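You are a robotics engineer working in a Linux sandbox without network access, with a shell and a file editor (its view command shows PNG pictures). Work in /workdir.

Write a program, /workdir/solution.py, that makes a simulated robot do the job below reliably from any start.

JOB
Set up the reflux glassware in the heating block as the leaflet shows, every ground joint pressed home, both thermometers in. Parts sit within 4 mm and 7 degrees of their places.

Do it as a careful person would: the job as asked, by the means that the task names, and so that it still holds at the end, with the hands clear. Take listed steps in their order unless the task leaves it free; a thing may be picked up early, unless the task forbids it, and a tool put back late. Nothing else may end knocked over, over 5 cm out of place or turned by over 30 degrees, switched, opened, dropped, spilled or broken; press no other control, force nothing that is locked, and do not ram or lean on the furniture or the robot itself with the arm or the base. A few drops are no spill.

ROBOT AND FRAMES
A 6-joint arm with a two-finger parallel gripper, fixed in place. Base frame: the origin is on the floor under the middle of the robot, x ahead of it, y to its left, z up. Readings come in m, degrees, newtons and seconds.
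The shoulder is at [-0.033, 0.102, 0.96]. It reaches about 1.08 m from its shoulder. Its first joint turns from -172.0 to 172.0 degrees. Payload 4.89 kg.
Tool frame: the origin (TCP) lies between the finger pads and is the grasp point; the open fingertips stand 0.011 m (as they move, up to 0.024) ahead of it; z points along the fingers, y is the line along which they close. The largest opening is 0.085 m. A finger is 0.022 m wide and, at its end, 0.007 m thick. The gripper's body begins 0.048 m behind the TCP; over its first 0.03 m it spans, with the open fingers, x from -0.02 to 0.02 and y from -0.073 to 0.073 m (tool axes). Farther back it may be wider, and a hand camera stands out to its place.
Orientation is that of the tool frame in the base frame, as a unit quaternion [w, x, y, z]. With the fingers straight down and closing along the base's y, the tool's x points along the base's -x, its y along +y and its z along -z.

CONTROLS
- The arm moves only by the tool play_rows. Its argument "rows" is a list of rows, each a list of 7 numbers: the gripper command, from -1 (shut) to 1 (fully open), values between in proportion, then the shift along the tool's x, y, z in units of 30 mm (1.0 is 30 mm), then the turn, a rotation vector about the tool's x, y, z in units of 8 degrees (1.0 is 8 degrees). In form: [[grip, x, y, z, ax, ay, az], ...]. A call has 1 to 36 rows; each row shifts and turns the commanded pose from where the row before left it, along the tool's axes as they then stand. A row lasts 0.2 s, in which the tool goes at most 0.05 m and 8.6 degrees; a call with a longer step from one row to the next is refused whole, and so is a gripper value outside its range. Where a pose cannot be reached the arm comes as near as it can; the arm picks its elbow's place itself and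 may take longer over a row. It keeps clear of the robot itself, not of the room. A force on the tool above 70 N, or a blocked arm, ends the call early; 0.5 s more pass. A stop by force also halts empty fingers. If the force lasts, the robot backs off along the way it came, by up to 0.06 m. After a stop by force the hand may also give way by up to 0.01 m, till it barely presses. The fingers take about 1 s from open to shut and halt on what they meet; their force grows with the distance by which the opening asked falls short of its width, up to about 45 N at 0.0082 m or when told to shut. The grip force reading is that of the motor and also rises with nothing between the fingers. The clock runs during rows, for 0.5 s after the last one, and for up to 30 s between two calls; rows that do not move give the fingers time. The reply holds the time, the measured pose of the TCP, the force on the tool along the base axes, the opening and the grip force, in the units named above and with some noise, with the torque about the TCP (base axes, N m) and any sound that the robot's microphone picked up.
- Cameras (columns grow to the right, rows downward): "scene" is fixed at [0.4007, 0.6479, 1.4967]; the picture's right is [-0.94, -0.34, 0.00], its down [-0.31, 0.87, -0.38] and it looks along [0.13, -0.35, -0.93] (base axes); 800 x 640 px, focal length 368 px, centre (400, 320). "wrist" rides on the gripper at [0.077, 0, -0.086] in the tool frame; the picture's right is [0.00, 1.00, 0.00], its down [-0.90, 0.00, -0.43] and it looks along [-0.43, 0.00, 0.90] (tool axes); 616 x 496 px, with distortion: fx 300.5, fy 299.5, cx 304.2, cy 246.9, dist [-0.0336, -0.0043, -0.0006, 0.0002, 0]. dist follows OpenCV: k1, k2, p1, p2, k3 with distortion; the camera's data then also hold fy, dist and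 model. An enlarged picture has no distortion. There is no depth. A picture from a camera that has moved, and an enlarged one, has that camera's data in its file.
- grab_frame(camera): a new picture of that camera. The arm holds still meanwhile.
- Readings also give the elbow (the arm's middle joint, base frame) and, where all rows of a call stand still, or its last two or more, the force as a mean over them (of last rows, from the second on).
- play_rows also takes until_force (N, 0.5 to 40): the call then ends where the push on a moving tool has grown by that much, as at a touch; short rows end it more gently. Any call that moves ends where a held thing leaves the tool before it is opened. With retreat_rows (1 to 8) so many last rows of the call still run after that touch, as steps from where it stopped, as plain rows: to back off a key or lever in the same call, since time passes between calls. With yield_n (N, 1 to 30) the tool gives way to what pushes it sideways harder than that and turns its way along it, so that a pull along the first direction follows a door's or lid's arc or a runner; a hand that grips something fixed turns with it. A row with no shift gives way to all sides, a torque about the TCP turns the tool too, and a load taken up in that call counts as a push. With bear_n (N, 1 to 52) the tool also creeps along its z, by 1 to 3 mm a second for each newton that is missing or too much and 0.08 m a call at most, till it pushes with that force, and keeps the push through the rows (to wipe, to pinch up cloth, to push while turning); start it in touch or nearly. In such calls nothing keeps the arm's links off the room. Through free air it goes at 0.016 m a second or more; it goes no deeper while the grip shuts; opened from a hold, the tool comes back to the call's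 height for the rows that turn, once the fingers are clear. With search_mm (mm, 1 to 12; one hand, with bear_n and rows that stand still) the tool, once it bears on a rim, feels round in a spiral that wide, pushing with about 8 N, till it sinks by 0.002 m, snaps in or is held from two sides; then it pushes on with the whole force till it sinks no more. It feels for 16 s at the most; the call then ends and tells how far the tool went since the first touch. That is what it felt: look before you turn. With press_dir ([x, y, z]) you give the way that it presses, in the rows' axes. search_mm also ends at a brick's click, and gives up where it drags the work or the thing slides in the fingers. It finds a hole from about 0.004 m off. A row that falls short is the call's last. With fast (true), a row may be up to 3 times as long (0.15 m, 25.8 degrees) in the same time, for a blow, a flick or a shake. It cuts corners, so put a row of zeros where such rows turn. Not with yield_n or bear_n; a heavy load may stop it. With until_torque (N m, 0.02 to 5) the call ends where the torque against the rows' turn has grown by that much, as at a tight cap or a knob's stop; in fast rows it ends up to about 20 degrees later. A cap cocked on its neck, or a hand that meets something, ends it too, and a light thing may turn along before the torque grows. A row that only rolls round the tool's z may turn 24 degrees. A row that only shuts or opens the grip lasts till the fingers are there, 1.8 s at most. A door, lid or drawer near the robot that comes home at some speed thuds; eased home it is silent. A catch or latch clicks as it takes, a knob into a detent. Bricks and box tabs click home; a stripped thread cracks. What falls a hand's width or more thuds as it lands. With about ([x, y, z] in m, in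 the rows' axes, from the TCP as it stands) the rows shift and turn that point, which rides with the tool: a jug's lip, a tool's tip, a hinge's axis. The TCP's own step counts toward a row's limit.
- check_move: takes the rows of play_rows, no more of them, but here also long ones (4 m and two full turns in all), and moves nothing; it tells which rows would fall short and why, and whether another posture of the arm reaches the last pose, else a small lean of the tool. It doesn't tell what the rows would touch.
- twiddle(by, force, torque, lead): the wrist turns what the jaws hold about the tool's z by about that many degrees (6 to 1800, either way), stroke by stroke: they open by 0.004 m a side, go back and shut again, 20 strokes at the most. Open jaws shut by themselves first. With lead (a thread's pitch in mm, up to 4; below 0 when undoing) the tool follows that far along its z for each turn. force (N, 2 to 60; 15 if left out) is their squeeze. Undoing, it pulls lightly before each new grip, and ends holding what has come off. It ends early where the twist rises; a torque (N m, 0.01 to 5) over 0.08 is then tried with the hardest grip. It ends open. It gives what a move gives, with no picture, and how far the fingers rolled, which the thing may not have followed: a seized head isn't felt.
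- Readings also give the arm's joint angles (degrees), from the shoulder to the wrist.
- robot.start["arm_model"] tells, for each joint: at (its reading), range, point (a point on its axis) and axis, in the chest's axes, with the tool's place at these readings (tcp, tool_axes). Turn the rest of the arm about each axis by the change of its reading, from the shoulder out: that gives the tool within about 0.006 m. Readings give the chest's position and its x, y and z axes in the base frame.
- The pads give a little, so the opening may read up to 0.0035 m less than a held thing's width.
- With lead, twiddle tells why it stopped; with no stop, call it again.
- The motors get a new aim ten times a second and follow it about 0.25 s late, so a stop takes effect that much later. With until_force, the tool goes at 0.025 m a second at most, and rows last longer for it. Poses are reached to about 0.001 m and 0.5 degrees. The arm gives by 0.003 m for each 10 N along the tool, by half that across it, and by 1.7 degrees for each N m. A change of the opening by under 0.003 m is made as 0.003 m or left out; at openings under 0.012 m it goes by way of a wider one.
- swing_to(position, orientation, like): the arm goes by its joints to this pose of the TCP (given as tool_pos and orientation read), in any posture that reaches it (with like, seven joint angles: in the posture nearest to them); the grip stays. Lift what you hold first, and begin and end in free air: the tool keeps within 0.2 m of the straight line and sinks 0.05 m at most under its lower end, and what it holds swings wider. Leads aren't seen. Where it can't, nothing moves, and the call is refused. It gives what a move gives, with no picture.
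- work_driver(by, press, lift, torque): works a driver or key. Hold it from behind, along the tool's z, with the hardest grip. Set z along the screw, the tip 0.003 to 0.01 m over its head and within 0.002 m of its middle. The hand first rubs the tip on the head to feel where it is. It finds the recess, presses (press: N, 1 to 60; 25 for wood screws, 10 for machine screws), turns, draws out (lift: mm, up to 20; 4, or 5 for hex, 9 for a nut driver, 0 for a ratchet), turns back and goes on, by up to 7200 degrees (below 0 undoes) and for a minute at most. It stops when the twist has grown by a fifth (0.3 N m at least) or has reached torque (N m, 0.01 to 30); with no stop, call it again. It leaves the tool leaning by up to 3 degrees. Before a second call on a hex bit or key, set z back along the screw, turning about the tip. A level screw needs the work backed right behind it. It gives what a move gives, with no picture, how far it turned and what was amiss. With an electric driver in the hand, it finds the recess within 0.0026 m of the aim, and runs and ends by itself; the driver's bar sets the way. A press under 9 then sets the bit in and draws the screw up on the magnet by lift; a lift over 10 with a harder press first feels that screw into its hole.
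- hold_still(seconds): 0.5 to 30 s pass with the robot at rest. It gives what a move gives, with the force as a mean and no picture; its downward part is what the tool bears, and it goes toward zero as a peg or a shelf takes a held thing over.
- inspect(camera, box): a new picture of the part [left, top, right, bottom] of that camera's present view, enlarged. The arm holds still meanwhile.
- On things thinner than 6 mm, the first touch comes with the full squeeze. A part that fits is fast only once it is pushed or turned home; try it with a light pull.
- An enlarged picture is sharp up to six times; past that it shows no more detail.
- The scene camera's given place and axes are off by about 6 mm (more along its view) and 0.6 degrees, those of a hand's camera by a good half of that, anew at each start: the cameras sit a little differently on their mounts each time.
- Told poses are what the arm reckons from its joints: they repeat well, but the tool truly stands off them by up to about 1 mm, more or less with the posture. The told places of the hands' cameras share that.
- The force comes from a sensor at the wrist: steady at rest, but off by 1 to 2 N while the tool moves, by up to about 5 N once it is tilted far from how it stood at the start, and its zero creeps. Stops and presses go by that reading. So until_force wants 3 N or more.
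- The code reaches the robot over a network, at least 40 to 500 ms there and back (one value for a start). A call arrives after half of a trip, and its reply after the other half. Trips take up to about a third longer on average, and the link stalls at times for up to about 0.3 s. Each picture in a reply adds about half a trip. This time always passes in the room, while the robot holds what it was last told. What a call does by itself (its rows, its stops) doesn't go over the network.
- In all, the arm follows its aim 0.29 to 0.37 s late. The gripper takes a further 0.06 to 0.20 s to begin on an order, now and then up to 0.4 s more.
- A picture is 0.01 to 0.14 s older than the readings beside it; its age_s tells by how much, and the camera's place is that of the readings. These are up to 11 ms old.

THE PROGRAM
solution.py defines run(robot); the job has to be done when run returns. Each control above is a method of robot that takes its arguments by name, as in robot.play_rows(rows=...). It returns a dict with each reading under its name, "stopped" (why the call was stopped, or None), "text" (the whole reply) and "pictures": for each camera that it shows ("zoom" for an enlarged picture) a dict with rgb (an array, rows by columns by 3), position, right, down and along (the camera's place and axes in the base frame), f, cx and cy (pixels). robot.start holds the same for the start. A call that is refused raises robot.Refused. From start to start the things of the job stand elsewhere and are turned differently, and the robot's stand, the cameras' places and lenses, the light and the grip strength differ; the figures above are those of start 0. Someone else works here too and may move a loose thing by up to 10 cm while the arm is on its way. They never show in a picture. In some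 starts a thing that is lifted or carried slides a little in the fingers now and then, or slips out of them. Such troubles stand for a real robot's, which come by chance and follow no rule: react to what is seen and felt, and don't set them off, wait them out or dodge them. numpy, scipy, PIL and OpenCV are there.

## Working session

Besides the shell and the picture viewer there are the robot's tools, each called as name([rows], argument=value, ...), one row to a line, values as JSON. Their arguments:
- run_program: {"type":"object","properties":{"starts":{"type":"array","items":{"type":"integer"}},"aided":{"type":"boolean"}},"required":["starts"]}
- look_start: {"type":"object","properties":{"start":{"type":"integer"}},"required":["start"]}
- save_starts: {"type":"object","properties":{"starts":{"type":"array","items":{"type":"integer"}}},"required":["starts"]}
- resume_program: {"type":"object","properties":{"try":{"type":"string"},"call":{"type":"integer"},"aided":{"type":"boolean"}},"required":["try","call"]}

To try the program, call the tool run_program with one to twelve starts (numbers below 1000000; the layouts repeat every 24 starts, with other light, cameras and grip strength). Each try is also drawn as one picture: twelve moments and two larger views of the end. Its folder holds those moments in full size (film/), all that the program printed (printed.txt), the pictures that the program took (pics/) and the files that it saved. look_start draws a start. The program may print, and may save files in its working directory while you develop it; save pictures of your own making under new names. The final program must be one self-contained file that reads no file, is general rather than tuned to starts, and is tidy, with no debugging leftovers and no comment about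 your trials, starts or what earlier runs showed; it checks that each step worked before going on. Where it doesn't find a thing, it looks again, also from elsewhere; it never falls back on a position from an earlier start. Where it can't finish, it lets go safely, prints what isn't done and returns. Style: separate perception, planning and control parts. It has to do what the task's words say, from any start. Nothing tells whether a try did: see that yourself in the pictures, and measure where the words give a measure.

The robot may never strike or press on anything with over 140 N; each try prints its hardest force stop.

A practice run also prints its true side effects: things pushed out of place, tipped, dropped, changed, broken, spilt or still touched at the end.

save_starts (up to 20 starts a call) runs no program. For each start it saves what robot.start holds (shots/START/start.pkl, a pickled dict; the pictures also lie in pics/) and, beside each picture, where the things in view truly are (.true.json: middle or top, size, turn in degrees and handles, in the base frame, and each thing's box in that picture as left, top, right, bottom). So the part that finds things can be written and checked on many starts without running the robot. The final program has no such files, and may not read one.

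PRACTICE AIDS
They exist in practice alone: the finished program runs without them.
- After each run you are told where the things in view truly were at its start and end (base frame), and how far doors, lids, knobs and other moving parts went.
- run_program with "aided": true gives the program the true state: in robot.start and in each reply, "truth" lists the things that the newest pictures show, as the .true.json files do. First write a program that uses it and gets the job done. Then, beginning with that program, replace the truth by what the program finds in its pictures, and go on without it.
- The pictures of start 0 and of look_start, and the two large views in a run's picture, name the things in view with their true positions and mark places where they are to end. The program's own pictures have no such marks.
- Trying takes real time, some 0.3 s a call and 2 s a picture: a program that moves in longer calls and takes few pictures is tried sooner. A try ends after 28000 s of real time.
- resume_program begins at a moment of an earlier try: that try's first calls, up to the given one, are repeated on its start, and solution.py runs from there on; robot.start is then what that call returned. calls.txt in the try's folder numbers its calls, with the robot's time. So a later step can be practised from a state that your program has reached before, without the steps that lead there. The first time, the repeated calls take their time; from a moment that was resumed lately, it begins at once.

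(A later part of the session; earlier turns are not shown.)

```bash
cd /workdir; ls; wc -l src/*.py; cat build.py
```

```text
before_wrap.py
build.py
cal.pkl
cal2.pkl
ch1.py
ch2.py
ch3.py
ch4.py
ch5.py
ch6.py
ch7.py
ch8.py
ch9.py
dev1.py
dev10.py
dev11.py
dev12.py
dev13.py
dev14.py
dev15.py
dev2.py
dev3.py
dev4.py
dev5.py
dev6.py
dev7.py
dev8.py
dev9.py
devlib.py
dial44.pkl
dims.py
e1.py
e10.py
e11.py
e12.py
e13.py
e14.py
e15.py
e16.py
e17.py
e18.py
e19.py
e2.py
e20.py
e21.py
e22.py
e23.py
e24.py
e25.py
e26.py
e27.py
e28.py
e29.py
e3.py
e30.py
e31.py
e32.py
e33.py
e34.py
e35.py
e36.py
e37.py
e38.py
e39.py
e4.py
e5.py
e6.py
e7.py
e8.py
e9.py
ed.py
exp1.py
exp2.py
exp3.py
exp4.py
exp5.py
exp_common.py
faults.py
force.py
land.pkl
layouts.pkl
layouts2.pkl
lib0.py
mc.py
mc0.txt
mc1.txt
mcA.txt
mkexp.py
mont.py
o.png
o.txt
o1.txt
o2.txt
ortho.py
pics
plan.py
probe1.py
rp.py
runs
short.py
shots
solution.py
src
src_021
src_024
src_031
src_036
src_040
src_042
src_049
st.py
start0
t1.py
t2.py
t3.py
t4.py
t5.py
t6.py
tail_dev.py
two.py
v
v_101.png
v_12.png
v_20.png
verbose.txt
    88 src/a_head.py
   260 src/b_shapes.py
   206 src/c_vision.py
   426 src/d_find.py
   520 src/e_plan.py
   110 src/f_control.py
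   630 src/g_job.py
  2240 total
import sys,glob
src=''.join(open(f).read().rstrip('\n')+'\n\n\n' for f in sorted(glob.glob('src/*.py'))).rstrip('\n')+'\n'
for a in sys.argv[1:]: src+=open('tail_dev.py' if a=='dev' else a).read()
open('solution.py','w').write(src)
```

```bash
cd /workdir; cat src/a_head.py src/b_shapes.py
```

```text
"""Sets up the reflux glassware in the heating block, in the order of the leaflet.

The file has five parts: the shapes of the things, perception, planning, control and the job.
Lengths are in metres and angles in radians unless a name or a comment says otherwise.
"""
from contextlib import contextmanager
from dataclasses import dataclass, field
from functools import lru_cache
from itertools import combinations, product

import cv2
import numpy as np
from scipy.spatial import cKDTree
from scipy.spatial.transform import Rotation

MM = 0.001
DEG = np.pi / 180
UP = np.array([0.0, 0.0, 1.0])


def unit(v):
    v = np.asarray(v, float)
    return v / np.maximum(np.linalg.norm(v, axis=-1, keepdims=True), 1e-12)


def turn(vector):
    """Rotation matrix of a rotation vector."""
    return cv2.Rodrigues(np.asarray(vector, float))[0]


def turn_vector(matrix):
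    return Rotation.from_matrix(matrix).as_rotvec()


def level(heading):
    """Horizontal unit vector."""
    return np.array([np.cos(heading), np.sin(heading), 0.0])


def heading_of(v):
    return float(np.arctan2(v[1], v[0]))


def wrap(angle):
    return (angle + np.pi) % (2 * np.pi) - np.pi


def angle_between(a, b):
    return float(np.arccos(np.clip(unit(a) @ unit(b), -1, 1)))


@dataclass(frozen=True)
class Pose:
    """A rigid frame: axes R (columns) and origin p."""
    R: np.ndarray
    p: np.ndarray

    def __matmul__(self, other):
        return Pose(self.R @ other.R, self.R @ other.p + self.p)

    def inverse(self):
        return Pose(self.R.T, -self.R.T @ self.p)

    def to_world(self, points):
        return np.asarray(points) @ self.R.T + self.p

    def to_local(self, points):
        return (np.asarray(points) - self.p) @ self.R

    def shifted(self, by):
        return Pose(self.R, self.p + by)

    def turned(self, vector, about):
        Q = turn(vector)
        return Pose(Q @ self.R, Q @ (self.p - about) + about)

    @property
    def axis(self):
        return self.R[:, 2]


IDENTITY = Pose(np.eye(3), np.zeros(3))


def upright(position, heading=0.0):
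    return Pose(turn(UP * heading), np.asarray(position, float))


# ======================================================================================
# Shapes. A part's origin is the middle of its lower end and z is its axis. Tables are in mm.
# ======================================================================================

class Shape:
    """Edges and outline of a thing, as the cameras see them."""

    def __init__(self):
        self.cones = []      # (start, end, start radius, end radius): give the outline
        self.rings = []      # (middle, radius): circular edges round z
        self.lines = []      # (start, end): straight edges
        self.drums = []      # (x, low z, high z, radius): hide what lies behind them
        self.boxes = []      # (low corner, high corner): hide what lies behind them
        self._samples = {}

    def lathe(self, profile, edges=(), x=0.0):
        """A turned body with (z, radius) profile; circular edges at the steps and as listed."""
        profile = np.array(profile, float) * MM
        for (z0, r0), (z1, r1) in zip(profile, profile[1:]):
            if z1 > z0:
                self.cones.append((np.array([x * MM, 0, z0]), np.array([x * MM, 0, z1]), r0, r1))
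                self.drums.append((x * MM, z0, z1, min(r0, r1)))
        for z, r in edges:
            self.ring((x, 0, z), r)
        return self

    def tube(self, path, radius):
        path = np.array(path, float) * MM
        self.cones += [(a, b, radius * MM, radius * MM) for a, b in zip(path, path[1:])]
        return self

    def ring(self, middle, radius):
        self.rings.append((np.array(middle, float) * MM, radius * MM))
        return self

    def outline(self, corners):
        corners = np.array(corners, float) * MM
        self.lines += list(zip(corners, corners[1:]))
        return self

    def slab(self, length, width, height):
        x, y = length / 2, width / 2
        self.boxes.append((np.array([-x, -y, 0]) * MM, np.array([x, y, height]) * MM))
        return self.outline([(x, y, height), (-x, y, height), (-x, -y, height),
                             (x, -y, height), (x, y, height)])

    def _sampled(self, step):
        """Points on the fixed edges with their tangents, and points on the cones' axes."""
        if step not in self._samples:
            def spread(length):
                n = max(1, round(length / step))
                return ((np.arange(n) + 0.5) / n)[:, None]
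            fixed, spine = [np.zeros((0, 6))], [np.zeros((0, 8))]
            for a, b in self.lines:
                t = spread(np.linalg.norm(b - a))
                fixed.append(np.c_[a + t * (b - a), unit(b - a) + 0 * t])
            for middle, r in self.rings:
                w = 2 * np.pi * spread(max(2 * np.pi * r, 10 * step))
                fixed.append(np.c_[middle + r * np.c_[np.cos(w), np.sin(w), 0 * w],
                                   -np.sin(w), np.cos(w), 0 * w])
            for a, b, r0, r1 in self.cones:
                length = np.linalg.norm(b - a)
                t = spread(length)
                spine.append(np.c_[a + t * (b - a), unit(b - a) + 0 * t, r0 + t * (r1 - r0),
                                   (r1 - r0) / length + 0 * t])
            self._samples[step] = np.vstack(fixed), np.vstack(spine)
        return self._samples[step]

    def contour(self, eye, step):
        """Edge points and tangents that can be seen from the eye, all in the shape's frame."""
        fixed, spine = self._sampled(step)
        points, tangents = [fixed[:, :3]], [fixed[:, 3:]]
        if len(spine):
            middle, axis, r, slope = spine[:, :3], spine[:, 3:6], spine[:, 6:7], spine[:, 7:]
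            sight = eye - middle
            ahead = (sight * axis).sum(1, keepdims=True)
            across = sight - ahead * axis
            cos = (r + slope * ahead) / np.maximum(np.linalg.norm(across, axis=1, keepdims=True), 1e-9)
            seen = np.abs(cos[:, 0]) < 0.9
            toward = unit(across)
            side = np.cross(axis, toward) * np.sqrt(np.maximum(1 - cos ** 2, 0))
            for radial in (cos * toward + side, cos * toward - side):
                points.append((middle + r * radial)[seen])
                tangents.append((axis + slope * radial)[seen])
        points, tangents = np.vstack(points), np.vstack(tangents)
        seen = ~self.hides(points, eye)
        return points[seen], tangents[seen]

    def hides(self, points, eye, skin=0.3 * MM):
        """Which points the shape's own body hides from the eye."""
        ray = eye - points
        ray = np.where(np.abs(ray) < 1e-9, 1e-9, ray)
        hidden = np.zeros(len(points), bool)
        if self.drums:
            x, z0, z1, r = np.array(self.drums).T[:, :, None]
            px, py = points[:, 0] - x, points[:, 1]
            a = ray[:, 0] ** 2 + ray[:, 1] ** 2
            b = (px * ray[:, 0] + py * ray[:, 1]) / a
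            root = b * b - (px * px + py * py - (r - skin) ** 2) / a
            half = np.sqrt(np.maximum(root, 0))
            ta, tb = (z0 + skin - points[:, 2]) / ray[:, 2], (z1 - skin - points[:, 2]) / ray[:, 2]
            enter = np.maximum(np.maximum(-b - half, np.minimum(ta, tb)), 0)
            leave = np.minimum(np.minimum(-b + half, np.maximum(ta, tb)), 1)
            hidden |= (enter < leave).any(0)
        for low, high in self.boxes:
            ta, tb = (low + skin - points) / ray, (high - skin - points) / ray
            hidden |= np.maximum(np.minimum(ta, tb).max(1), 0) < np.minimum(np.maximum(ta, tb).min(1), 1)
        return hidden


class Group:
    """Things that move as one. Each hides the others; what lies below the floor is hidden too."""

    def __init__(self, members, floor=-np.inf):
        self.members = [(SHAPES[name], pose) for name, pose in members]
        self.floor = floor

    def contour(self, eye, step):
        found = []
        for shape, pose in self.members:
            points, tangents = shape.contour(pose.to_local(eye), step)
            points, tangents = pose.to_world(points), tangents @ pose.R.T
            seen = points[:, 2] > self.floor
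            for other, place in self.members:
                if other is not shape:
                    seen &= ~other.hides(place.to_local(points), place.to_local(eye))
            found.append(np.c_[points, tangents][seen])
        return np.hsplit(np.vstack(found), 2)


CONE = [(1, 6.2), (20, 7.25)]          # the inner half of a ground joint
COLLAR = [(20, 9.8), (23, 9.8)]
COLLAR_EDGES = [(0, 5.4), (20, 9.8), (23, 9.8)]


def socket(top):
    return [(top - 22.5, 8.6), (top, 9.65)]


def socket_edges(top):
    return [(top, 9.65), (top, 7.5), (top - 22.5, 8.6)]


SHAPES = {
    'vial': Shape().lathe([(1, 14), (50, 14), (50, 8.6), (58, 8.6), (80, 9.65)], [(0.4, 13.65), (80, 9.7), (80, 7.45)]),
    'dial': Shape().lathe([(0, 0.6), (0.6, 0.88), (1.2, 1.16), (1.8, 1.44), (2.4, 1.72), (3, 2), (62, 2),
                           (62, 16), (73, 16), (74, 15)], [(62, 16), (74, 15)]),
    'head': Shape().lathe(CONE + COLLAR + [(23, 6.5), (48, 6.5), (54, 8.6)] + socket(76.5),
                          COLLAR_EDGES + socket_edges(76.5))
                   .lathe([(50, 5), (60, 5)] + socket(82.5), socket_edges(82.5), x=42)
                   .tube([(7, 0, 34.5), (35, 0, 41), (39.5, 0, 44), (42, 0, 50)], 5),
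    'adapter': Shape().lathe(CONE + COLLAR + [(23, 11), (40, 11)],
                             [(0, 5.4), (20, 9.8), (23, 11), (40, 11)]),
    'stem': Shape().lathe([(0, 3), (132, 3), (132, 6.9), (144, 6.9), (144, 3), (175, 3)],
                          [(131.8, 6.9), (144.1, 6.9), (175.2, 2.8)]),
    'condenser': Shape().lathe(CONE + COLLAR + [(23, 6), (29.2, 6), (29.2, 13), (87.7, 13), (87.7, 6), (92.5, 6)]
                               + socket(115),
                               COLLAR_EDGES + [(29.2, 13), (87.7, 13)] + socket_edges(115)),
    'tube': Shape().lathe(CONE + COLLAR + [(23, 5.85), (31, 10.4), (64.5, 10.4), (71, 4.8), (78.3, 4.8)],
                          COLLAR_EDGES + [(28.2, 8.85), (58.3, 10.3), (75, 4.6), (78.3, 4.7)]),
    'block': Shape().slab(130.3, 85.3, 38).ring((0, 0, 38), 14.3).ring((-48, 0, 38), 2.7)
                    .ring((44, 20, 38), 8.8).ring((44, -20, 38), 8.8),
    'short rack': Shape().slab(170, 60, 34).ring((-55, 0, 34), 8).ring((0, 0, 34), 8).ring((55, 0, 34), 8),
    'long rack': Shape().slab(190, 60, 34).ring((-70, 0, 34), 2.7).ring((70, 0, 34), 8)
                        .outline([(30, 12, 50), (30, -12, 50), (40, -12, 50), (40, 12, 50), (30, 12, 50)]),
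    'leaflet': Shape().outline([(-210, -66, 90), (-210, -96, 0), (210, -96, 0), (210, -66, 90)]),
}


@dataclass(frozen=True)
class Part:
    """What handling needs to know of a part, in mm."""
    title: str
    bulk: tuple        # cylinders (x, low z, high z, radius) that enclose it
    holds: tuple       # (x, low z, high z, width) of the stretches to grip it by; the first to mount it
    floor: float       # the fingers stay above this z while it is mounted
    carrier: str       # what it is mounted in
    mouth: tuple       # where that thing's opening is, in that thing's frame
    depth: float       # how far it goes in
    ground: bool       # whether it has a ground joint, which has to be pressed home
    clear: float       # the share of its edges that a close view usually shows
    rests: tuple       # (tilt in degrees, turn about its axis in degrees, height of its origin) on the bench

    @property
    def length(self):
        return max(high for _, _, high, _ in self.bulk) * MM

    @property
    def top(self):
        return max(high for x, _, high, _ in self.bulk if x == 0) * MM

    @property
    def middle(self):
        return np.array([max(x for x, _, _, _ in self.bulk) * MM / 2, 0.0, self.length / 2])

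    @property
    def grip(self):
        return np.array([0.0, 0.0, sum(self.holds[0][1:3]) * MM / 2])


PARTS = {
    'vial': Part('reaction vial', ((0, 0, 55, 14), (0, 55, 80, 9.7)), ((0, 24, 50, 28),), 35,
                 'block', (0, 0, 38), 30, False, 0.7, ((0, 0, 0), (90, 90, 14), (180, 0, 80))),
    'dial': Part('dial thermometer', ((0, 0, 62, 2), (0, 62, 74, 16)),
                 ((0, 62, 74, 32), (0, 25, 45, 4), (0, 10, 30, 4)), 45,
                 'block', (-48, 0, 38), 30, False, 0.7, ((77, 90, 1.7), (91.6, 90, 17.8), (180, 0, 74))),
    'head': Part('two-necked head', ((0, 0, 20, 7.3), (0, 20, 23, 9.8), (0, 23, 54, 7), (0, 54, 76.5, 9.7),
                                     (42, 60, 82.5, 9.7), (42, 42, 60, 5), (12, 30, 41, 6), (22, 33, 43, 6),
                                     (32, 35, 46, 6)),
                 ((0, 56, 76, 19), (42, 62, 82, 19), (0, 4, 23, 19.6)), 50,
                 'vial', (0, 0, 80), 20, True, 0.4, ((90, 90, 9.5), (90, -90, 9.5))),
    'adapter': Part('thermometer adapter', ((0, 0, 20, 7.3), (0, 20, 40, 11)), ((0, 23, 40, 22), (0, -6, 16, 14)), 16,
                    'head', (0, 0, 76.5), 20, True, 0.65, ((90, 90, 11.1), (180, 0, 40))),
    'stem': Part('stem thermometer', ((0, 0, 175, 3), (0, 132, 144, 7)), ((0, 132, 144, 14),), 134,
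                 'adapter', (0, 0, 40), 130.3, False, 0.75, ((88.3, 90, 3),)),
    'condenser': Part('air condenser', ((0, 0, 23, 7.3), (0, 20, 26, 9.8), (0, 26, 88, 13), (0, 88, 115, 9.7)),
                      ((0, 60, 88, 26),), 56, 'head', (42, 0, 82.5), 20, True, 0.55, ((90, 90, 13), (180, 0, 115))),
    'tube': Part('drying tube', ((0, 0, 20, 7.3), (0, 20, 68, 10.5), (0, 68, 78.5, 4.8)),
                 ((0, 33, 63, 21), (0, -6, 16, 14), (0, 72, 94, 9.6)), 25,
                 'condenser', (0, 0, 115), 20, True, 0.45, ((90, 90, 10.5),)),
}
# Weights of a pixel's tint that sum to over 1 where it has that thing's colour.
COLOURS = {'adapter': (0, -5), 'tube': (3.5, 0), 'stem': (1.5, 3), 'condenser': (-5, 0), 'wood': (4, 0)}
# The rack in which a part stands, and the height of the part's origin there.
RACKS = {'condenser': ('short rack', 13.7 * MM), 'stem': ('long rack', 3 * MM)}

# Boxes (low corner, high corner) that enclose the furniture of the bench; the long rack has a peg.
FURNITURE = {
    'block': [((-65, -42.5, 0), (65, 42.5, 38))],
    'short rack': [((-85, -30, 0), (85, 30, 34))],
    'long rack': [((-95, -30, 0), (95, 30, 34)), ((30, -12, 34), (40, 12, 50))],
}
# Boxes in the bench's frame that enclose whatever may stand on it.
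UNSEEN = {
    'unseen furniture': [((0, -600, 0), (800, 600, 190)), ((280, -600, 0), (800, 600, 270))],
    'unseen parts': [((0, -600, 0), (800, 600, 80))],
}
LEAFLET = np.array([210, 96, 265]) * MM      # half its width, half its depth and its height; a tent
BENCH_HEADING = 45 * DEG                     # the way in which the bench lies from the robot
BENCH_HEIGHT, BENCH_WIDTH = 0.74, 1.2


def box_distance(points, low, high):
    out = np.maximum(low - points, points - high)
    return np.linalg.norm(np.maximum(out, 0), axis=-1) + np.minimum(out.max(-1), 0)


def distance_to(name, pose, points):
    """Signed distance from the points to a thing."""
    v = pose.to_local(points)
    if name in PARTS:
        x, low, high, r = np.array(PARTS[name].bulk).T[:, :, None] * MM
        side = np.hypot(v[:, 0] - x, v[:, 1]) - r
        end = np.maximum(low - v[:, 2], v[:, 2] - high)
        return (np.hypot(np.maximum(side, 0), np.maximum(end, 0)) + np.minimum(np.maximum(side, end), 0)).min(0)
    if name == 'leaflet':
        width, depth, height = LEAFLET
        face = (np.abs(v[:, 1]) * height + v[:, 2] * depth - depth * height) / np.hypot(depth, height)
        return np.maximum(np.maximum(np.abs(v[:, 0]) - width, face), v[:, 2] - height) - 4 * MM
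    return np.min([box_distance(v, *np.array(box) * MM) for box in (FURNITURE | UNSEEN)[name]], 0)
```

```bash
cd /workdir; cat src/e_plan.py
```

```text
# ======================================================================================
# Planning
# ======================================================================================

CAMERA = Pose(np.array([[0, 1, 0], [-0.9025, 0, -0.4305], [-0.4305, 0, 0.9025]]).T,
              np.array([0.0768, 0, -0.0862]))        # the hand camera in the tool frame
FULL_OPENING = 0.085
HOVER = 0.024                                        # of a part's end over the mouth that it is to enter
PAD_HALF_WIDTH, PAD_LENGTH = 11 * MM, 37.5 * MM


def fingertip(opening):
    """How far ahead of the TCP the fingers end; they swing on links."""
    return 24.5 * MM - 57 * MM * (1 - np.sqrt(1 - ((opening / 2 - 6 * MM) / (57 * MM)) ** 2))


def hand_balls(opening):
    """Balls (x, y, z, radius) in the tool frame that fill the hand."""
    y, tip, wide = opening / 2 / MM, fingertip(opening) / MM, opening / FULL_OPENING
    finger = [(x, y + 3.3, tip - back, 3.3) for x in (-8, 0, 8) for back in np.arange(3, 38, 5)]
    finger += [(0, y + 6.5, tip - back, 6.5) for back in (13, 21, 29, 37)]
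    for t in np.linspace(0, 1, 6):
        for side in (-1, 1):
            finger.append((7 * side, y + 24 + t * (32 + 10 * wide - y), tip - 48 - t * (tip + 14 + 26 * wide), 7))
            finger.append((11 * side, y + 7 + t * (6 - y), tip - 45 - t * (tip + 32), 7))
    finger += [(x, y + 15, tip - 45, 7) for x in (-5, 5)]
    balls = finger + [(x, -y, z, r) for x, y, z, r in finger]
    balls += [(0, y, z, 21) for y in (-21, 0, 21) for z in (-69, -88)]
    balls += [(28 * np.cos(w), 28 * np.sin(w), -113, 11) for w in np.arange(10) * np.pi / 5]
    balls += [(0, 0, z, 41) for z in range(-140, -280, -25)]
    balls += [(79, y, -98, 19) for y in (-6, 6)] + [(62, 0, -110, 12), (48, 0, -117, 12)]
    balls += [(-40, y, z, 16) for y in (-8, 8) for z in (-93, -113)]
    return np.array(balls) * MM


def part_balls(name):
    """Balls in a part's frame that fill it."""
    return np.array([(x, 0, z, r) for x, low, high, r in PARTS[name].bulk
                     for z in np.linspace(min(low + r, (low + high) / 2), max(high - r, (low + high) / 2),
                                          int((high - low) / 8) + 1)]) * MM


def placed(balls, pose):
    return np.c_[pose.to_world(balls[:, :3]), balls[:, 3]]


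def tool_axes(heading, lean):
    """Fingers down, the camera toward the heading; a lean above 0 lifts the camera's side."""
    x = UP * np.sin(lean) + level(heading) * np.cos(lean)
    z = level(heading) * np.sin(lean) - UP * np.cos(lean)
    return np.c_[x, np.cross(z, x), z]


class Arm:
    """Kinematics of the arm, with the elbow up and the wrist as at the start."""
    UPPER, FORE, OFFSET, WRIST, TOOL = 0.425, 0.392, 0.134, 0.1, 0.242
    LOW = np.array([-165, -85, 10, -58, 25, -171]) * DEG
    HIGH = np.array([165, 105, 158, 262, 155, 171]) * DEG

    def __init__(self, start):
        self.base = np.array(start['chest position']) + start['arm_model']['point'][0]

    def joints(self, pose, slack=0.0):
        """Joint angles for the pose of the tool, or None where it is out of reach."""
        x, y, z = pose.R.T
        wrist = pose.p - self.TOOL * z - self.base
        q1 = heading_of(wrist) - np.arcsin(min(1.0, self.OFFSET / np.hypot(*wrist[:2])))
        ahead, left = level(q1), level(q1 + np.pi / 2)
        link = unit(np.cross(z, left))
        out, up = (wrist - self.WRIST * link) @ ahead, wrist[2] - self.WRIST * link[2]
        cos = (out ** 2 + up ** 2 - self.UPPER ** 2 - self.FORE ** 2) / (2 * self.UPPER * self.FORE)
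        if abs(cos) > 1:
            return None
        q3 = np.arccos(cos)
        q2 = np.arctan2(out, up) - np.arctan2(self.FORE * np.sin(q3), self.UPPER + self.FORE * cos)
        q = np.array([q1, q2, q3, q2 + q3 + np.arctan2(link[2], link @ ahead), np.arccos(z @ left),
                      np.arctan2(y @ link, -x @ link)])
        return q if ((q > self.LOW - slack) & (q < self.HIGH + slack)).all() else None

    def chain(self, q):
        """The pose of the tool, and balls that fill the arm."""
        ahead, left = level(q[0]), level(q[0] + np.pi / 2)
        elbow = self.base + self.UPPER * (np.sin(q[1]) * ahead + np.cos(q[1]) * UP)
        wrist = elbow + self.FORE * (np.sin(q[1] + q[2]) * ahead + np.cos(q[1] + q[2]) * UP)
        pitch = q[3] - q[1] - q[2]
        link = np.cos(pitch) * ahead + np.sin(pitch) * UP
        z = np.cos(q[4]) * left + np.sin(q[4]) * np.cross(left, link)
        x = -np.cos(q[5]) * link - np.sin(q[5]) * np.cross(z, link)
        corner = wrist + self.OFFSET * left
        limbs = [(self.base + 0.138 * left, elbow + 0.138 * left, 0.065, 8), (elbow, wrist, 0.05, 12),
                 (wrist - 0.02 * left, corner, 0.046, 5), (corner - 0.02 * link, corner + self.WRIST * link, 0.046, 4)]
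        balls = np.vstack([np.c_[np.linspace(a, b, n), np.full(n, r)] for a, b, r, n in limbs])
        return Pose(np.c_[x, np.cross(z, x), z], corner + self.WRIST * link + self.TOOL * z), balls

    def strain(self, q):
        """0 in easy postures, growing to 1 at the end of a joint's range."""
        room = np.minimum(q - self.LOW, self.HIGH - q) / (np.array([20, 20, 35, 20, 25, 15]) * DEG)
        return float(np.clip(1 - room, 0, 1).max())


@dataclass
class Bench:
    """What is known of the bench and the things on it."""
    frame: Pose                                    # the middle of its front edge, with x ahead
    things: dict = field(default_factory=dict)     # name: pose
    mounted: list = field(default_factory=list)    # the parts that are in place

    @property
    def height(self):
        return self.frame.p[2]

    def distance(self, points, without=()):
        """Distance from each point to the nearest thing, or to the wall at the bench's right end."""
        found = [self.frame.to_local(points)[:, 1] + BENCH_WIDTH / 2]
        found += [distance_to(name, pose, points) for name, pose in self.things.items() if name not in without]
        return np.min(found, 0)

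    def gap(self, balls, without=()):
        return float((self.distance(balls[:, :3], without) - balls[:, 3]).min())

    def headroom(self, balls):
        return float((balls[:, 2] - balls[:, 3]).min() - self.height)

    def floor(self, points):
        """The height of the bench, the block or a rack under each point."""
        heights = np.full(len(points), self.height)
        for name in set(self.things) & set(FURNITURE):
            corner = np.array(FURNITURE[name][0][1]) * MM
            heights += corner[2] * (np.abs(self.things[name].to_local(points)) < corner)[:, :2].all(1)
        return heights

    def place_block(self, block):
        """Notes where the block is, and with it all that stands in it."""
        motion = block @ self.things.get('block', block).inverse()
        self.things.update({name: motion @ self.things[name] for name in self.mounted}, block=block)

    def place_stack(self, vial):
        """Notes where the vial is, and with it all that it carries."""
        self.things.update({name: vial @ pose for name, pose in stack_of(self.mounted).items()})

    def put_in(self, name, seat):
        self.mounted.append(name)
        self.things[name] = seat
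        if name == 'head':
            self.place_stack(Pose(seat.R, self.things['vial'].p))

    def riders(self, name):
        return [other for other in self.mounted if PARTS[other].carrier == name]

    def take_out(self, name):
        """Notes that a part is no longer in its place, nor what it carried."""
        for rider in self.riders(name):
            self.take_out(rider)
        self.mounted.remove(name)
        del self.things[name]

    def askew(self):
        """The turn that would make the side neck point to the spare holes."""
        if 'head' not in self.mounted:
            return 0.0
        return wrap(heading_of(self.things['block'].R[:, 0]) - heading_of(self.things['head'].R[:, 0]))

    def seat(self, name, heading=0.0):
        """The pose of a part that is in place, turned by the heading from how the leaflet shows it."""
        part = PARTS[name]
        carrier = self.things[part.carrier]
        origin = carrier.to_world(np.array(part.mouth) * MM) - carrier.axis * part.depth * MM
        ahead = self.things['block'].R[:, 0]
        y = unit(np.cross(carrier.axis, ahead))
        return Pose(np.c_[np.cross(y, carrier.axis), y, carrier.axis] @ turn(UP * heading), origin)


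def lift_off(name, pose):
    """The straight lift that takes a part clear of where it rests."""
    return 0.052 * pose.axis if racked(name, pose) else 0.04 * UP


def probe_in_sight(held):
    """Whether the hand camera can tell how the dial thermometer's probe points: not end-on, not side-on."""
    return 35 * DEG < angle_between(held.axis, CAMERA.p) < 84 * DEG


def next_aim(missed, sideways):
    """Where to try next for a mouth that was not at the missed offsets; it may be farther off sideways."""
    span = np.arange(-6, 6.1, 0.25) * MM
    offsets = np.stack(np.meshgrid(span, span, indexing='ij'), -1)
    spread = ((offsets ** 2).sum(2) - 0.5 * (offsets @ sideways) ** 2) / (0.8 * MM) ** 2
    odds = (1 + spread / 3) ** -2.5
    for offset in missed:
        odds *= 1.02 - np.exp(-(np.linalg.norm(offsets - offset, axis=2) / (1.1 * MM)) ** 6)
    caught = cv2.GaussianBlur(odds, (0, 0), 2.5)
    return offsets[np.unravel_index(caught.argmax(), caught.shape)]


@dataclass(frozen=True)
class Grasp:
    tool: Pose         # where the tool is when it grips
    part: Pose         # the part in the tool frame
    width: float
    opening: float     # of the fingers on the way in and out
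    entry: np.ndarray  # from the grip to where the way in begins
    cost: float


class Planner:
    """Chooses paths, views, grasps and places that the arm reaches without touching anything."""

    def __init__(self, arm, bench):
        self.arm, self.bench = arm, bench
        self.shunned = []      # poses of the tool at which a grip has failed

    def body(self, q, balls):
        pose, limbs = self.arm.chain(q)
        return np.vstack([placed(balls, pose), limbs])

    def room(self, poses, balls, without=(), slack=0.0):
        """The least gap of hand and arm to the things over these poses; -1 if one is out of reach."""
        joints = [self.arm.joints(pose, slack) for pose in poses]
        if any(q is None for q in joints):
            return -1.0
        body = np.vstack([self.body(q, balls) for q in joints])
        return min(self.bench.gap(body, without), self.bench.headroom(body[body[:, 3] > 0.04]) - 0.01)

    # ---- paths

    def route(self, start, goal, balls):
        """Poses of the tool from start to goal, over the top of whatever stands between them."""
        slack = 5 * DEG
        ends = [self.arm.joints(pose, slack) for pose in (start, goal)]
        if any(q is None for q in ends):
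            return None
        bodies = [self.body(q, balls) for q in ends]
        at_ends = [min(self.bench.gap(body), self.bench.headroom(body)) for body in bodies]
        lifts = ((0, 0), (0.04, 0), (0.09, 0), (0.07, 0.05), (0.15, 0.02), (0.15, 0.1), (0.24, 0.06), (0.24, 0.16),
                 (0.34, 0.14), (0.34, 0.28), (0.45, 0.3))

        def line(a, b):
            steps = int(np.abs(b - a).max() / (1.5 * DEG)) + 1
            return list(np.linspace(a, b, steps + 1))

        def clear(joints, needed):
            """needed(i): the gap that the i-th posture has to keep."""
            for i in sorted(range(0, len(joints), 2), key=lambda i: (i * 7) % 16):
                body = self.body(joints[i], balls)
                if min(self.bench.gap(body), self.bench.headroom(body)) < needed(i):
                    return False
            return True

        for margin in (0.03, 0.012):
            ways = []
            for pose, q, gap in zip((start, goal), ends, at_ends):
                inward = -level(heading_of(pose.p - self.arm.base))
                raised = [(up + back, self.arm.joints(pose.shifted(UP * up + inward * back), slack))
                          for up, back in lifts]
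                least = min(margin, 0.6 * gap - MM if gap > 0 else gap - MM)
                ways.append([(cost, line(q, top)) for cost, top in raised
                             if top is not None and clear(line(q, top), lambda i: least)])
            pairs = sorted(((a + b, out, back) for a, out in ways[0] for b, back in ways[1]), key=lambda pair: pair[0])
            for cost, out, back in pairs:
                across = line(out[-1], back[-1])
                near = cost == 0 and np.linalg.norm(start.p - goal.p) < 0.03 and len(across) < 12
                needed = min(margin, 0.6 * min(at_ends)) if near else margin
                if clear(across, lambda i: needed):
                    return [self.arm.chain(q)[0] for q in out + across + back[::-1]][:-1] + [goal]
        return None

    def way_out(self, tool, balls):
        """Where the hand can go straight from a tight spot."""
        ways = [0.05 * unit(UP * share - tool.axis * (1 - share)) for share in (0, 0.25, 0.5, 0.75, 1)]

        def merit(way):
            gaps = [self.room([tool.shifted(way * t)], balls, slack=5 * DEG) for t in (0.15, 0.3, 0.5, 0.75, 1)]
            return min(min(gaps), 3 * MM) + 0.1 * gaps[-1]
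        return tool.shifted(max(ways, key=merit))

    # ---- views

    def viewpoint(self, now, point, distance, slant, balls, avoid=(), subject=(), heading=None):
        """A pose from which the hand camera sees the point at about that slant from the vertical.

        avoid: earlier lines of sight, from which this one should differ.
        """
        here = self.arm.joints(now, 10 * DEG)
        options = []
        for way in np.arange(0, 360, 15) * DEG if heading is None else heading + np.arange(-60, 61, 15) * DEG:
            for lean in np.arange(-45, 51, 5) * DEG:
                axes = tool_axes(way, lean)
                sight = axes @ turn([0, 10 * DEG, 0]) @ CAMERA.axis
                for far in (distance, distance + 0.06, distance + 0.14):
                    pose = Pose(axes, point - far * sight - axes @ CAMERA.p)
                    q = self.arm.joints(pose)
                    if q is None:
                        continue
                    cost = abs(angle_between(sight, -UP) - slant) / (10 * DEG) + (far - distance) / 0.05
                    cost += self.arm.strain(q) + (0 if here is None else 0.4 * np.abs(q - here).max())
                    cost += sum(max(0.0, 1 - angle_between(sight, old) / (50 * DEG)) * 6 for old in avoid)
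                    cost += 0 if heading is None else 4 * abs(way - heading)
                    options.append((cost, q, pose))
        options.sort(key=lambda option: option[0])
        best = None
        for cost, q, pose in options:
            if best is not None and cost > best[0]:
                break
            body = self.body(q, balls)
            if min(self.bench.gap(body), self.bench.headroom(body)) < 0.03:
                continue
            eye = pose.to_world(CAMERA.p)
            ray = point + np.linspace(0.02, 0.2, 19)[:, None] * unit(eye - point)
            passes = self.bench.distance(ray, (*subject, *UNSEEN)).min()
            cost += 4 * max(0.0, 1 - passes / 0.02)
            if best is None or cost < best[0]:
                best = cost, pose
        return None if best is None else best[1]

    # ---- grasps

    def grip_pose(self, name, pose, hold, axes):
        """The tool with these axes, placed so that the pads lie along that stretch of the part."""
        x, low, high, width = np.array(hold) * MM
        tip = fingertip(width)
        middle = pose.to_world([x, 0, (low + high) / 2])
        corners = np.array([(sx * PAD_HALF_WIDTH, sy * (width / 2 + 12 * MM), tip) for sx in (-1, 1) for sy in (-1, 1)])
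        line = np.linspace(-0.04, 0.04, 161)
        tool = Pose(axes, middle - axes[:, 2] * (tip - 13 * MM))
        for _ in range(3):
            tips = tool.to_world(corners)
            lack = (self.bench.floor(tips) + 1.8 * MM - tips[:, 2]).max()
            tool = tool.shifted(UP * max(lack, 0.0))
            v = tool.to_local(middle + line[:, None] * pose.axis)
            on_pad = (np.abs(v[:, 0]) < PAD_HALF_WIDTH) & (v[:, 2] < tip) & (v[:, 2] > tip - PAD_LENGTH)
            if on_pad.sum() < 16:
                return None
            slide = -line[on_pad].mean()
            if x == 0 and hold == PARTS[name].holds[0]:
                slide = max(slide, PARTS[name].floor * MM - pose.to_local(tool.to_world(corners))[:, 2].min())
            tool = tool.shifted(slide * pose.axis)
        return tool

    def failures_near(self, tool):
        return sum(np.linalg.norm(tool.p - other.p) < 0.015
                   and np.linalg.norm(turn_vector(tool.R @ other.R.T)) < 18 * DEG for other in self.shunned)

    def side_grips(self, name, pose, holds):
        """Ways to close the fingers across the part's axis: (tool, width, cost)."""
        frames = []
        if abs(pose.axis[2]) > 0.5:
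            headings = np.arange(0, 360, 15) * DEG
            if name == 'head':
                headings = heading_of(pose.R[:, 0]) + np.array([0, 180, 20, -20, 160, 200]) * DEG
            straighten = turn(np.cross(UP, pose.axis * np.sign(pose.axis[2])))
            frames += [(straighten @ tool_axes(way, lean * DEG), abs(lean) / 15)
                       for way in headings for lean in (0, -12, 12, -25, 25, 45, 60)]
        if abs(pose.axis[2]) < 0.95:
            frames += [(turn(pose.axis * roll * DEG) @ tool_axes(way, lean * DEG), abs(roll) / 7)
                       for way in heading_of(pose.axis) + np.array([0, np.pi])
                       for lean in (-30, -20, -10, 0, 10, 20, 30, 37, 45, 52, 60)
                       for roll in (0, -10, 10, -20, 20)]
        return [(self.grip_pose(name, pose, hold, axes), hold[3] * MM, cost + 2.5 * rank)
                for rank, hold in enumerate(holds) for axes, cost in frames]

    def end_grips(self, name, pose):
        """Ways to take a short part that lies flat by its two ends: (tool, width, cost)."""
        length, found = PARTS[name].top, []
        if length < FULL_OPENING - 6 * MM and abs(pose.axis[2]) < 0.1:
            middle = pose.to_world(UP * length / 2)
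            height = middle[2] - self.bench.floor(middle[None])[0] - 1.8 * MM
            for way, lean, aside in product((90, -90), np.array([0, -12, 12, -25, 25]) * DEG, (0, -4, 4, -7, 7, -9, 9)):
                axes = tool_axes(heading_of(pose.axis) + way * DEG, lean)
                centre = aside * MM * axes[:, 0]
                beyond = (height + centre[2] - PAD_HALF_WIDTH * abs(np.sin(lean))) / np.cos(lean)
                tool = Pose(axes, middle + centre + axes[:, 2] * (beyond - fingertip(length)))
                if beyond > 2 * MM:
                    found.append((tool, length, 2.5 + 4 * abs(lean) + (aside / 6) ** 2))
        return found

    def way_in(self, name, pose, tool, width):
        """The roomiest way for the open fingers to that grip: (how tight, opening, entry) or None."""
        best = None
        for opening in np.minimum(width + np.array([14, 7]) * MM, FULL_OPENING):
            balls = hand_balls(opening)
            if self.bench.headroom(placed(balls[balls[:, 3] > 10 * MM], tool)) < 8 * MM:
                continue
            for entry in (0.035 * UP, -0.04 * tool.axis):
                way = [tool.shifted(entry * t) for t in (0, 0.3, 0.6, 1)]
                gap = self.room(way, balls, (name,))
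                body = np.vstack([placed(balls, step) for step in way])
                own = (distance_to(name, pose, body[:, :3]) - body[:, 3]).min()
                tight = 3 * max(0.0, 1 - gap / (12 * MM)) ** 2 + 2 * max(0.0, 1 - own / (6 * MM))
                if min(gap, own) > 1.5 * MM and (best is None or tight < best[0]):
                    best = tight, opening, entry
            if best is not None and best[0] < 0.5:
                break
        return best

    def grasps(self, name, pose, any_hold=False):
        """Grasps that can be made on the part as it lies or stands, the cheapest first."""
        holds, found = PARTS[name].holds, []
        grips = self.side_grips(name, pose, holds if any_hold else holds[:1])
        for tool, width, cost in grips + (self.end_grips(name, pose) if any_hold else []):
            q = None if tool is None else self.arm.joints(tool)
            if q is None or self.arm.joints(tool.shifted(lift_off(name, pose))) is None:
                continue
            way = self.way_in(name, pose, tool, width)
            if way is not None:
                tight, opening, entry = way
                cost += tight + self.arm.strain(q) + 2 * self.failures_near(tool)
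                found.append(Grasp(tool, tool.inverse() @ pose, width, opening, entry, cost))
        return sorted(found, key=lambda grasp: grasp.cost)

    # ---- places

    def mounting(self, name, held, opening):
        """The best turn about its axis at which the held part can be put in: (cost, heading) or None."""
        part, balls = PARTS[name], hand_balls(opening)
        rise = part.depth * MM + HOVER
        best = None
        for heading in np.arange(0, 360, 10) * DEG:
            pose = self.bench.seat(name, heading)
            tool = pose @ held.inverse()
            q = self.arm.joints(tool)
            if q is None:
                continue
            cost = 1.5 * self.arm.strain(q)
            if name == 'head':
                cost += 0.5 * abs(wrap(heading))
                dial = self.bench.things['dial'].to_world(part_balls('dial')[:, :3])
                if distance_to('head', pose, dial).min() < 0.025:
                    continue
            if best is not None and cost > best[0]:
                continue
            way = [tool.shifted(UP * rise * t) for t in (0, 0.3, 0.6, 1)]
            gap = self.room(way, balls, (name, part.carrier))
            body = placed(balls, tool)
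            if gap < 3 * MM or self.bench.headroom(body) < 8 * MM:
                continue
            if (distance_to(part.carrier, self.bench.things[part.carrier], body[:, :3]) - body[:, 3]).min() < MM:
                continue
            sight = np.linspace(way[-1].to_world(CAMERA.p), pose.to_world(UP * part.depth * MM), 30)
            blocked = self.bench.distance(sight, (name, part.carrier)).min() < 4 * MM
            cost += 3 * max(0.0, 1 - gap / 0.02) ** 2 + blocked
            if best is None or cost < best[0]:
                best = cost, heading
        return best

    def grasp_to_mount(self, name, pose):
        """The best grasp from which the part can be put straight into its place, or None."""
        best = None
        for grasp in self.grasps(name, pose):
            lean = angle_between(grasp.part.axis, [0, 0, -1])
            cost = grasp.cost + max(0.0, lean - 38 * DEG) / (15 * DEG)
            if name == 'dial' and not probe_in_sight(grasp.part):
                cost += 5
            if lean > 95 * DEG or (best is not None and cost > best[0]):
                continue
            place = self.mounting(name, grasp.part, grasp.width + 10 * MM)
            if place is not None and (best is None or cost + place[0] < best[0]):
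                best = cost + place[0], grasp
        return best

    def pressing(self, name):
        """The tool with its shut fingertips on the top of a mounted part, or None."""
        top = self.bench.things[name].to_world(UP * PARTS[name].top)
        options = []
        for heading, lean in product(np.arange(0, 360, 20) * DEG, np.array([0, 10, -10, 20, -20]) * DEG):
            axes = tool_axes(heading, lean)
            tool = Pose(axes, top - axes[:, 2] * fingertip(0))
            gap = self.room([tool.shifted(UP * rise) for rise in (-0.004, 0.02)], hand_balls(0), (name,))
            if gap > 3 * MM:
                options.append((self.arm.strain(self.arm.joints(tool)) + 10 * abs(lean) - min(gap, 0.02) / 0.01, tool))
        return min(options, key=lambda option: option[0])[1] if options else None

    def turning(self, name, angle):
        """A grasp on a mounted part and the path that turns the glassware by as much of the angle as it can."""
        vial = self.bench.things['vial']
        riders = [other for other in self.bench.mounted if other != 'dial']
        grasps = self.grasps(name, self.bench.things[name])
        for share, grasp in product((1, 0.5, 0.25), grasps):
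            path = [grasp.tool.turned(vial.axis * angle * t, vial.p) for t in np.linspace(0, share, 13)[1:]]
            if self.room(path, hand_balls(grasp.opening), riders) > 4 * MM:
                return grasp, path
        return None

    def free_places(self, name, rests):
        """Poses in which a part can rest on free stretches of the bench, the handiest first."""
        spots = grid(self.bench.frame, np.arange(0.08, 0.42, 0.02), np.arange(-0.48, 0.49, 0.02))
        room = self.bench.distance(spots + UP * 0.02, (name,))
        reach = np.linalg.norm((spots - self.arm.base)[:, :2], axis=1)
        cost = 5 * np.maximum(0, 1 - room / 0.13) + np.abs(reach - 0.72) / 0.1
        cost[room < PARTS[name].length / 2 + 0.015] = np.inf
        for _ in range(5):
            if cost.min() == np.inf:
                return
            spot = spots[cost.argmin()]
            cost[np.linalg.norm(spots - spot, axis=1) < 0.08] = np.inf
            for angle, rest in product((0, 35, -35, 70, -70, 105, -105), rests):
                if rest[0] < 180:
                    yield resting(name, rest, heading_of(self.arm.base - spot) + angle * DEG).shifted(spot)

    def laying(self, name, held, opening, place):
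        """The tool's pose that rests the held part in that place, or None."""
        balls = hand_balls(opening)
        rolls = [0.0] if name == 'head' else np.arange(0, 360, 15) * DEG
        tools = [place @ upright([0, 0, 0], roll) @ held.inverse() for roll in rolls]
        for tool in sorted(tools, key=lambda tool: tool.axis[2] - 0.2 * tool.R[2, 0])[:6]:
            body = placed(balls, tool)
            if self.bench.headroom(body) > 0.5 * MM and self.bench.headroom(body[body[:, 3] > 10 * MM]) > 8 * MM \
                    and self.room([tool, tool.shifted(UP * 0.04)], balls, (name,)) > 6 * MM:
                return tool
        return None

    def relaying(self, name, pose, limit):
        """A grasp and a new place for a part, from which mounting it costs under the limit; or None."""
        grasps = self.grasps(name, pose, any_hold=True)
        for place in self.free_places(name, PARTS[name].rests):
            grasp = next((grasp for grasp in grasps[:40] if self.laying(name, grasp.part, grasp.opening, place)), None)
            if grasp is not None and (self.grasp_to_mount(name, place) or [np.inf])[0] < limit:
                return grasp, place
        return None
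```

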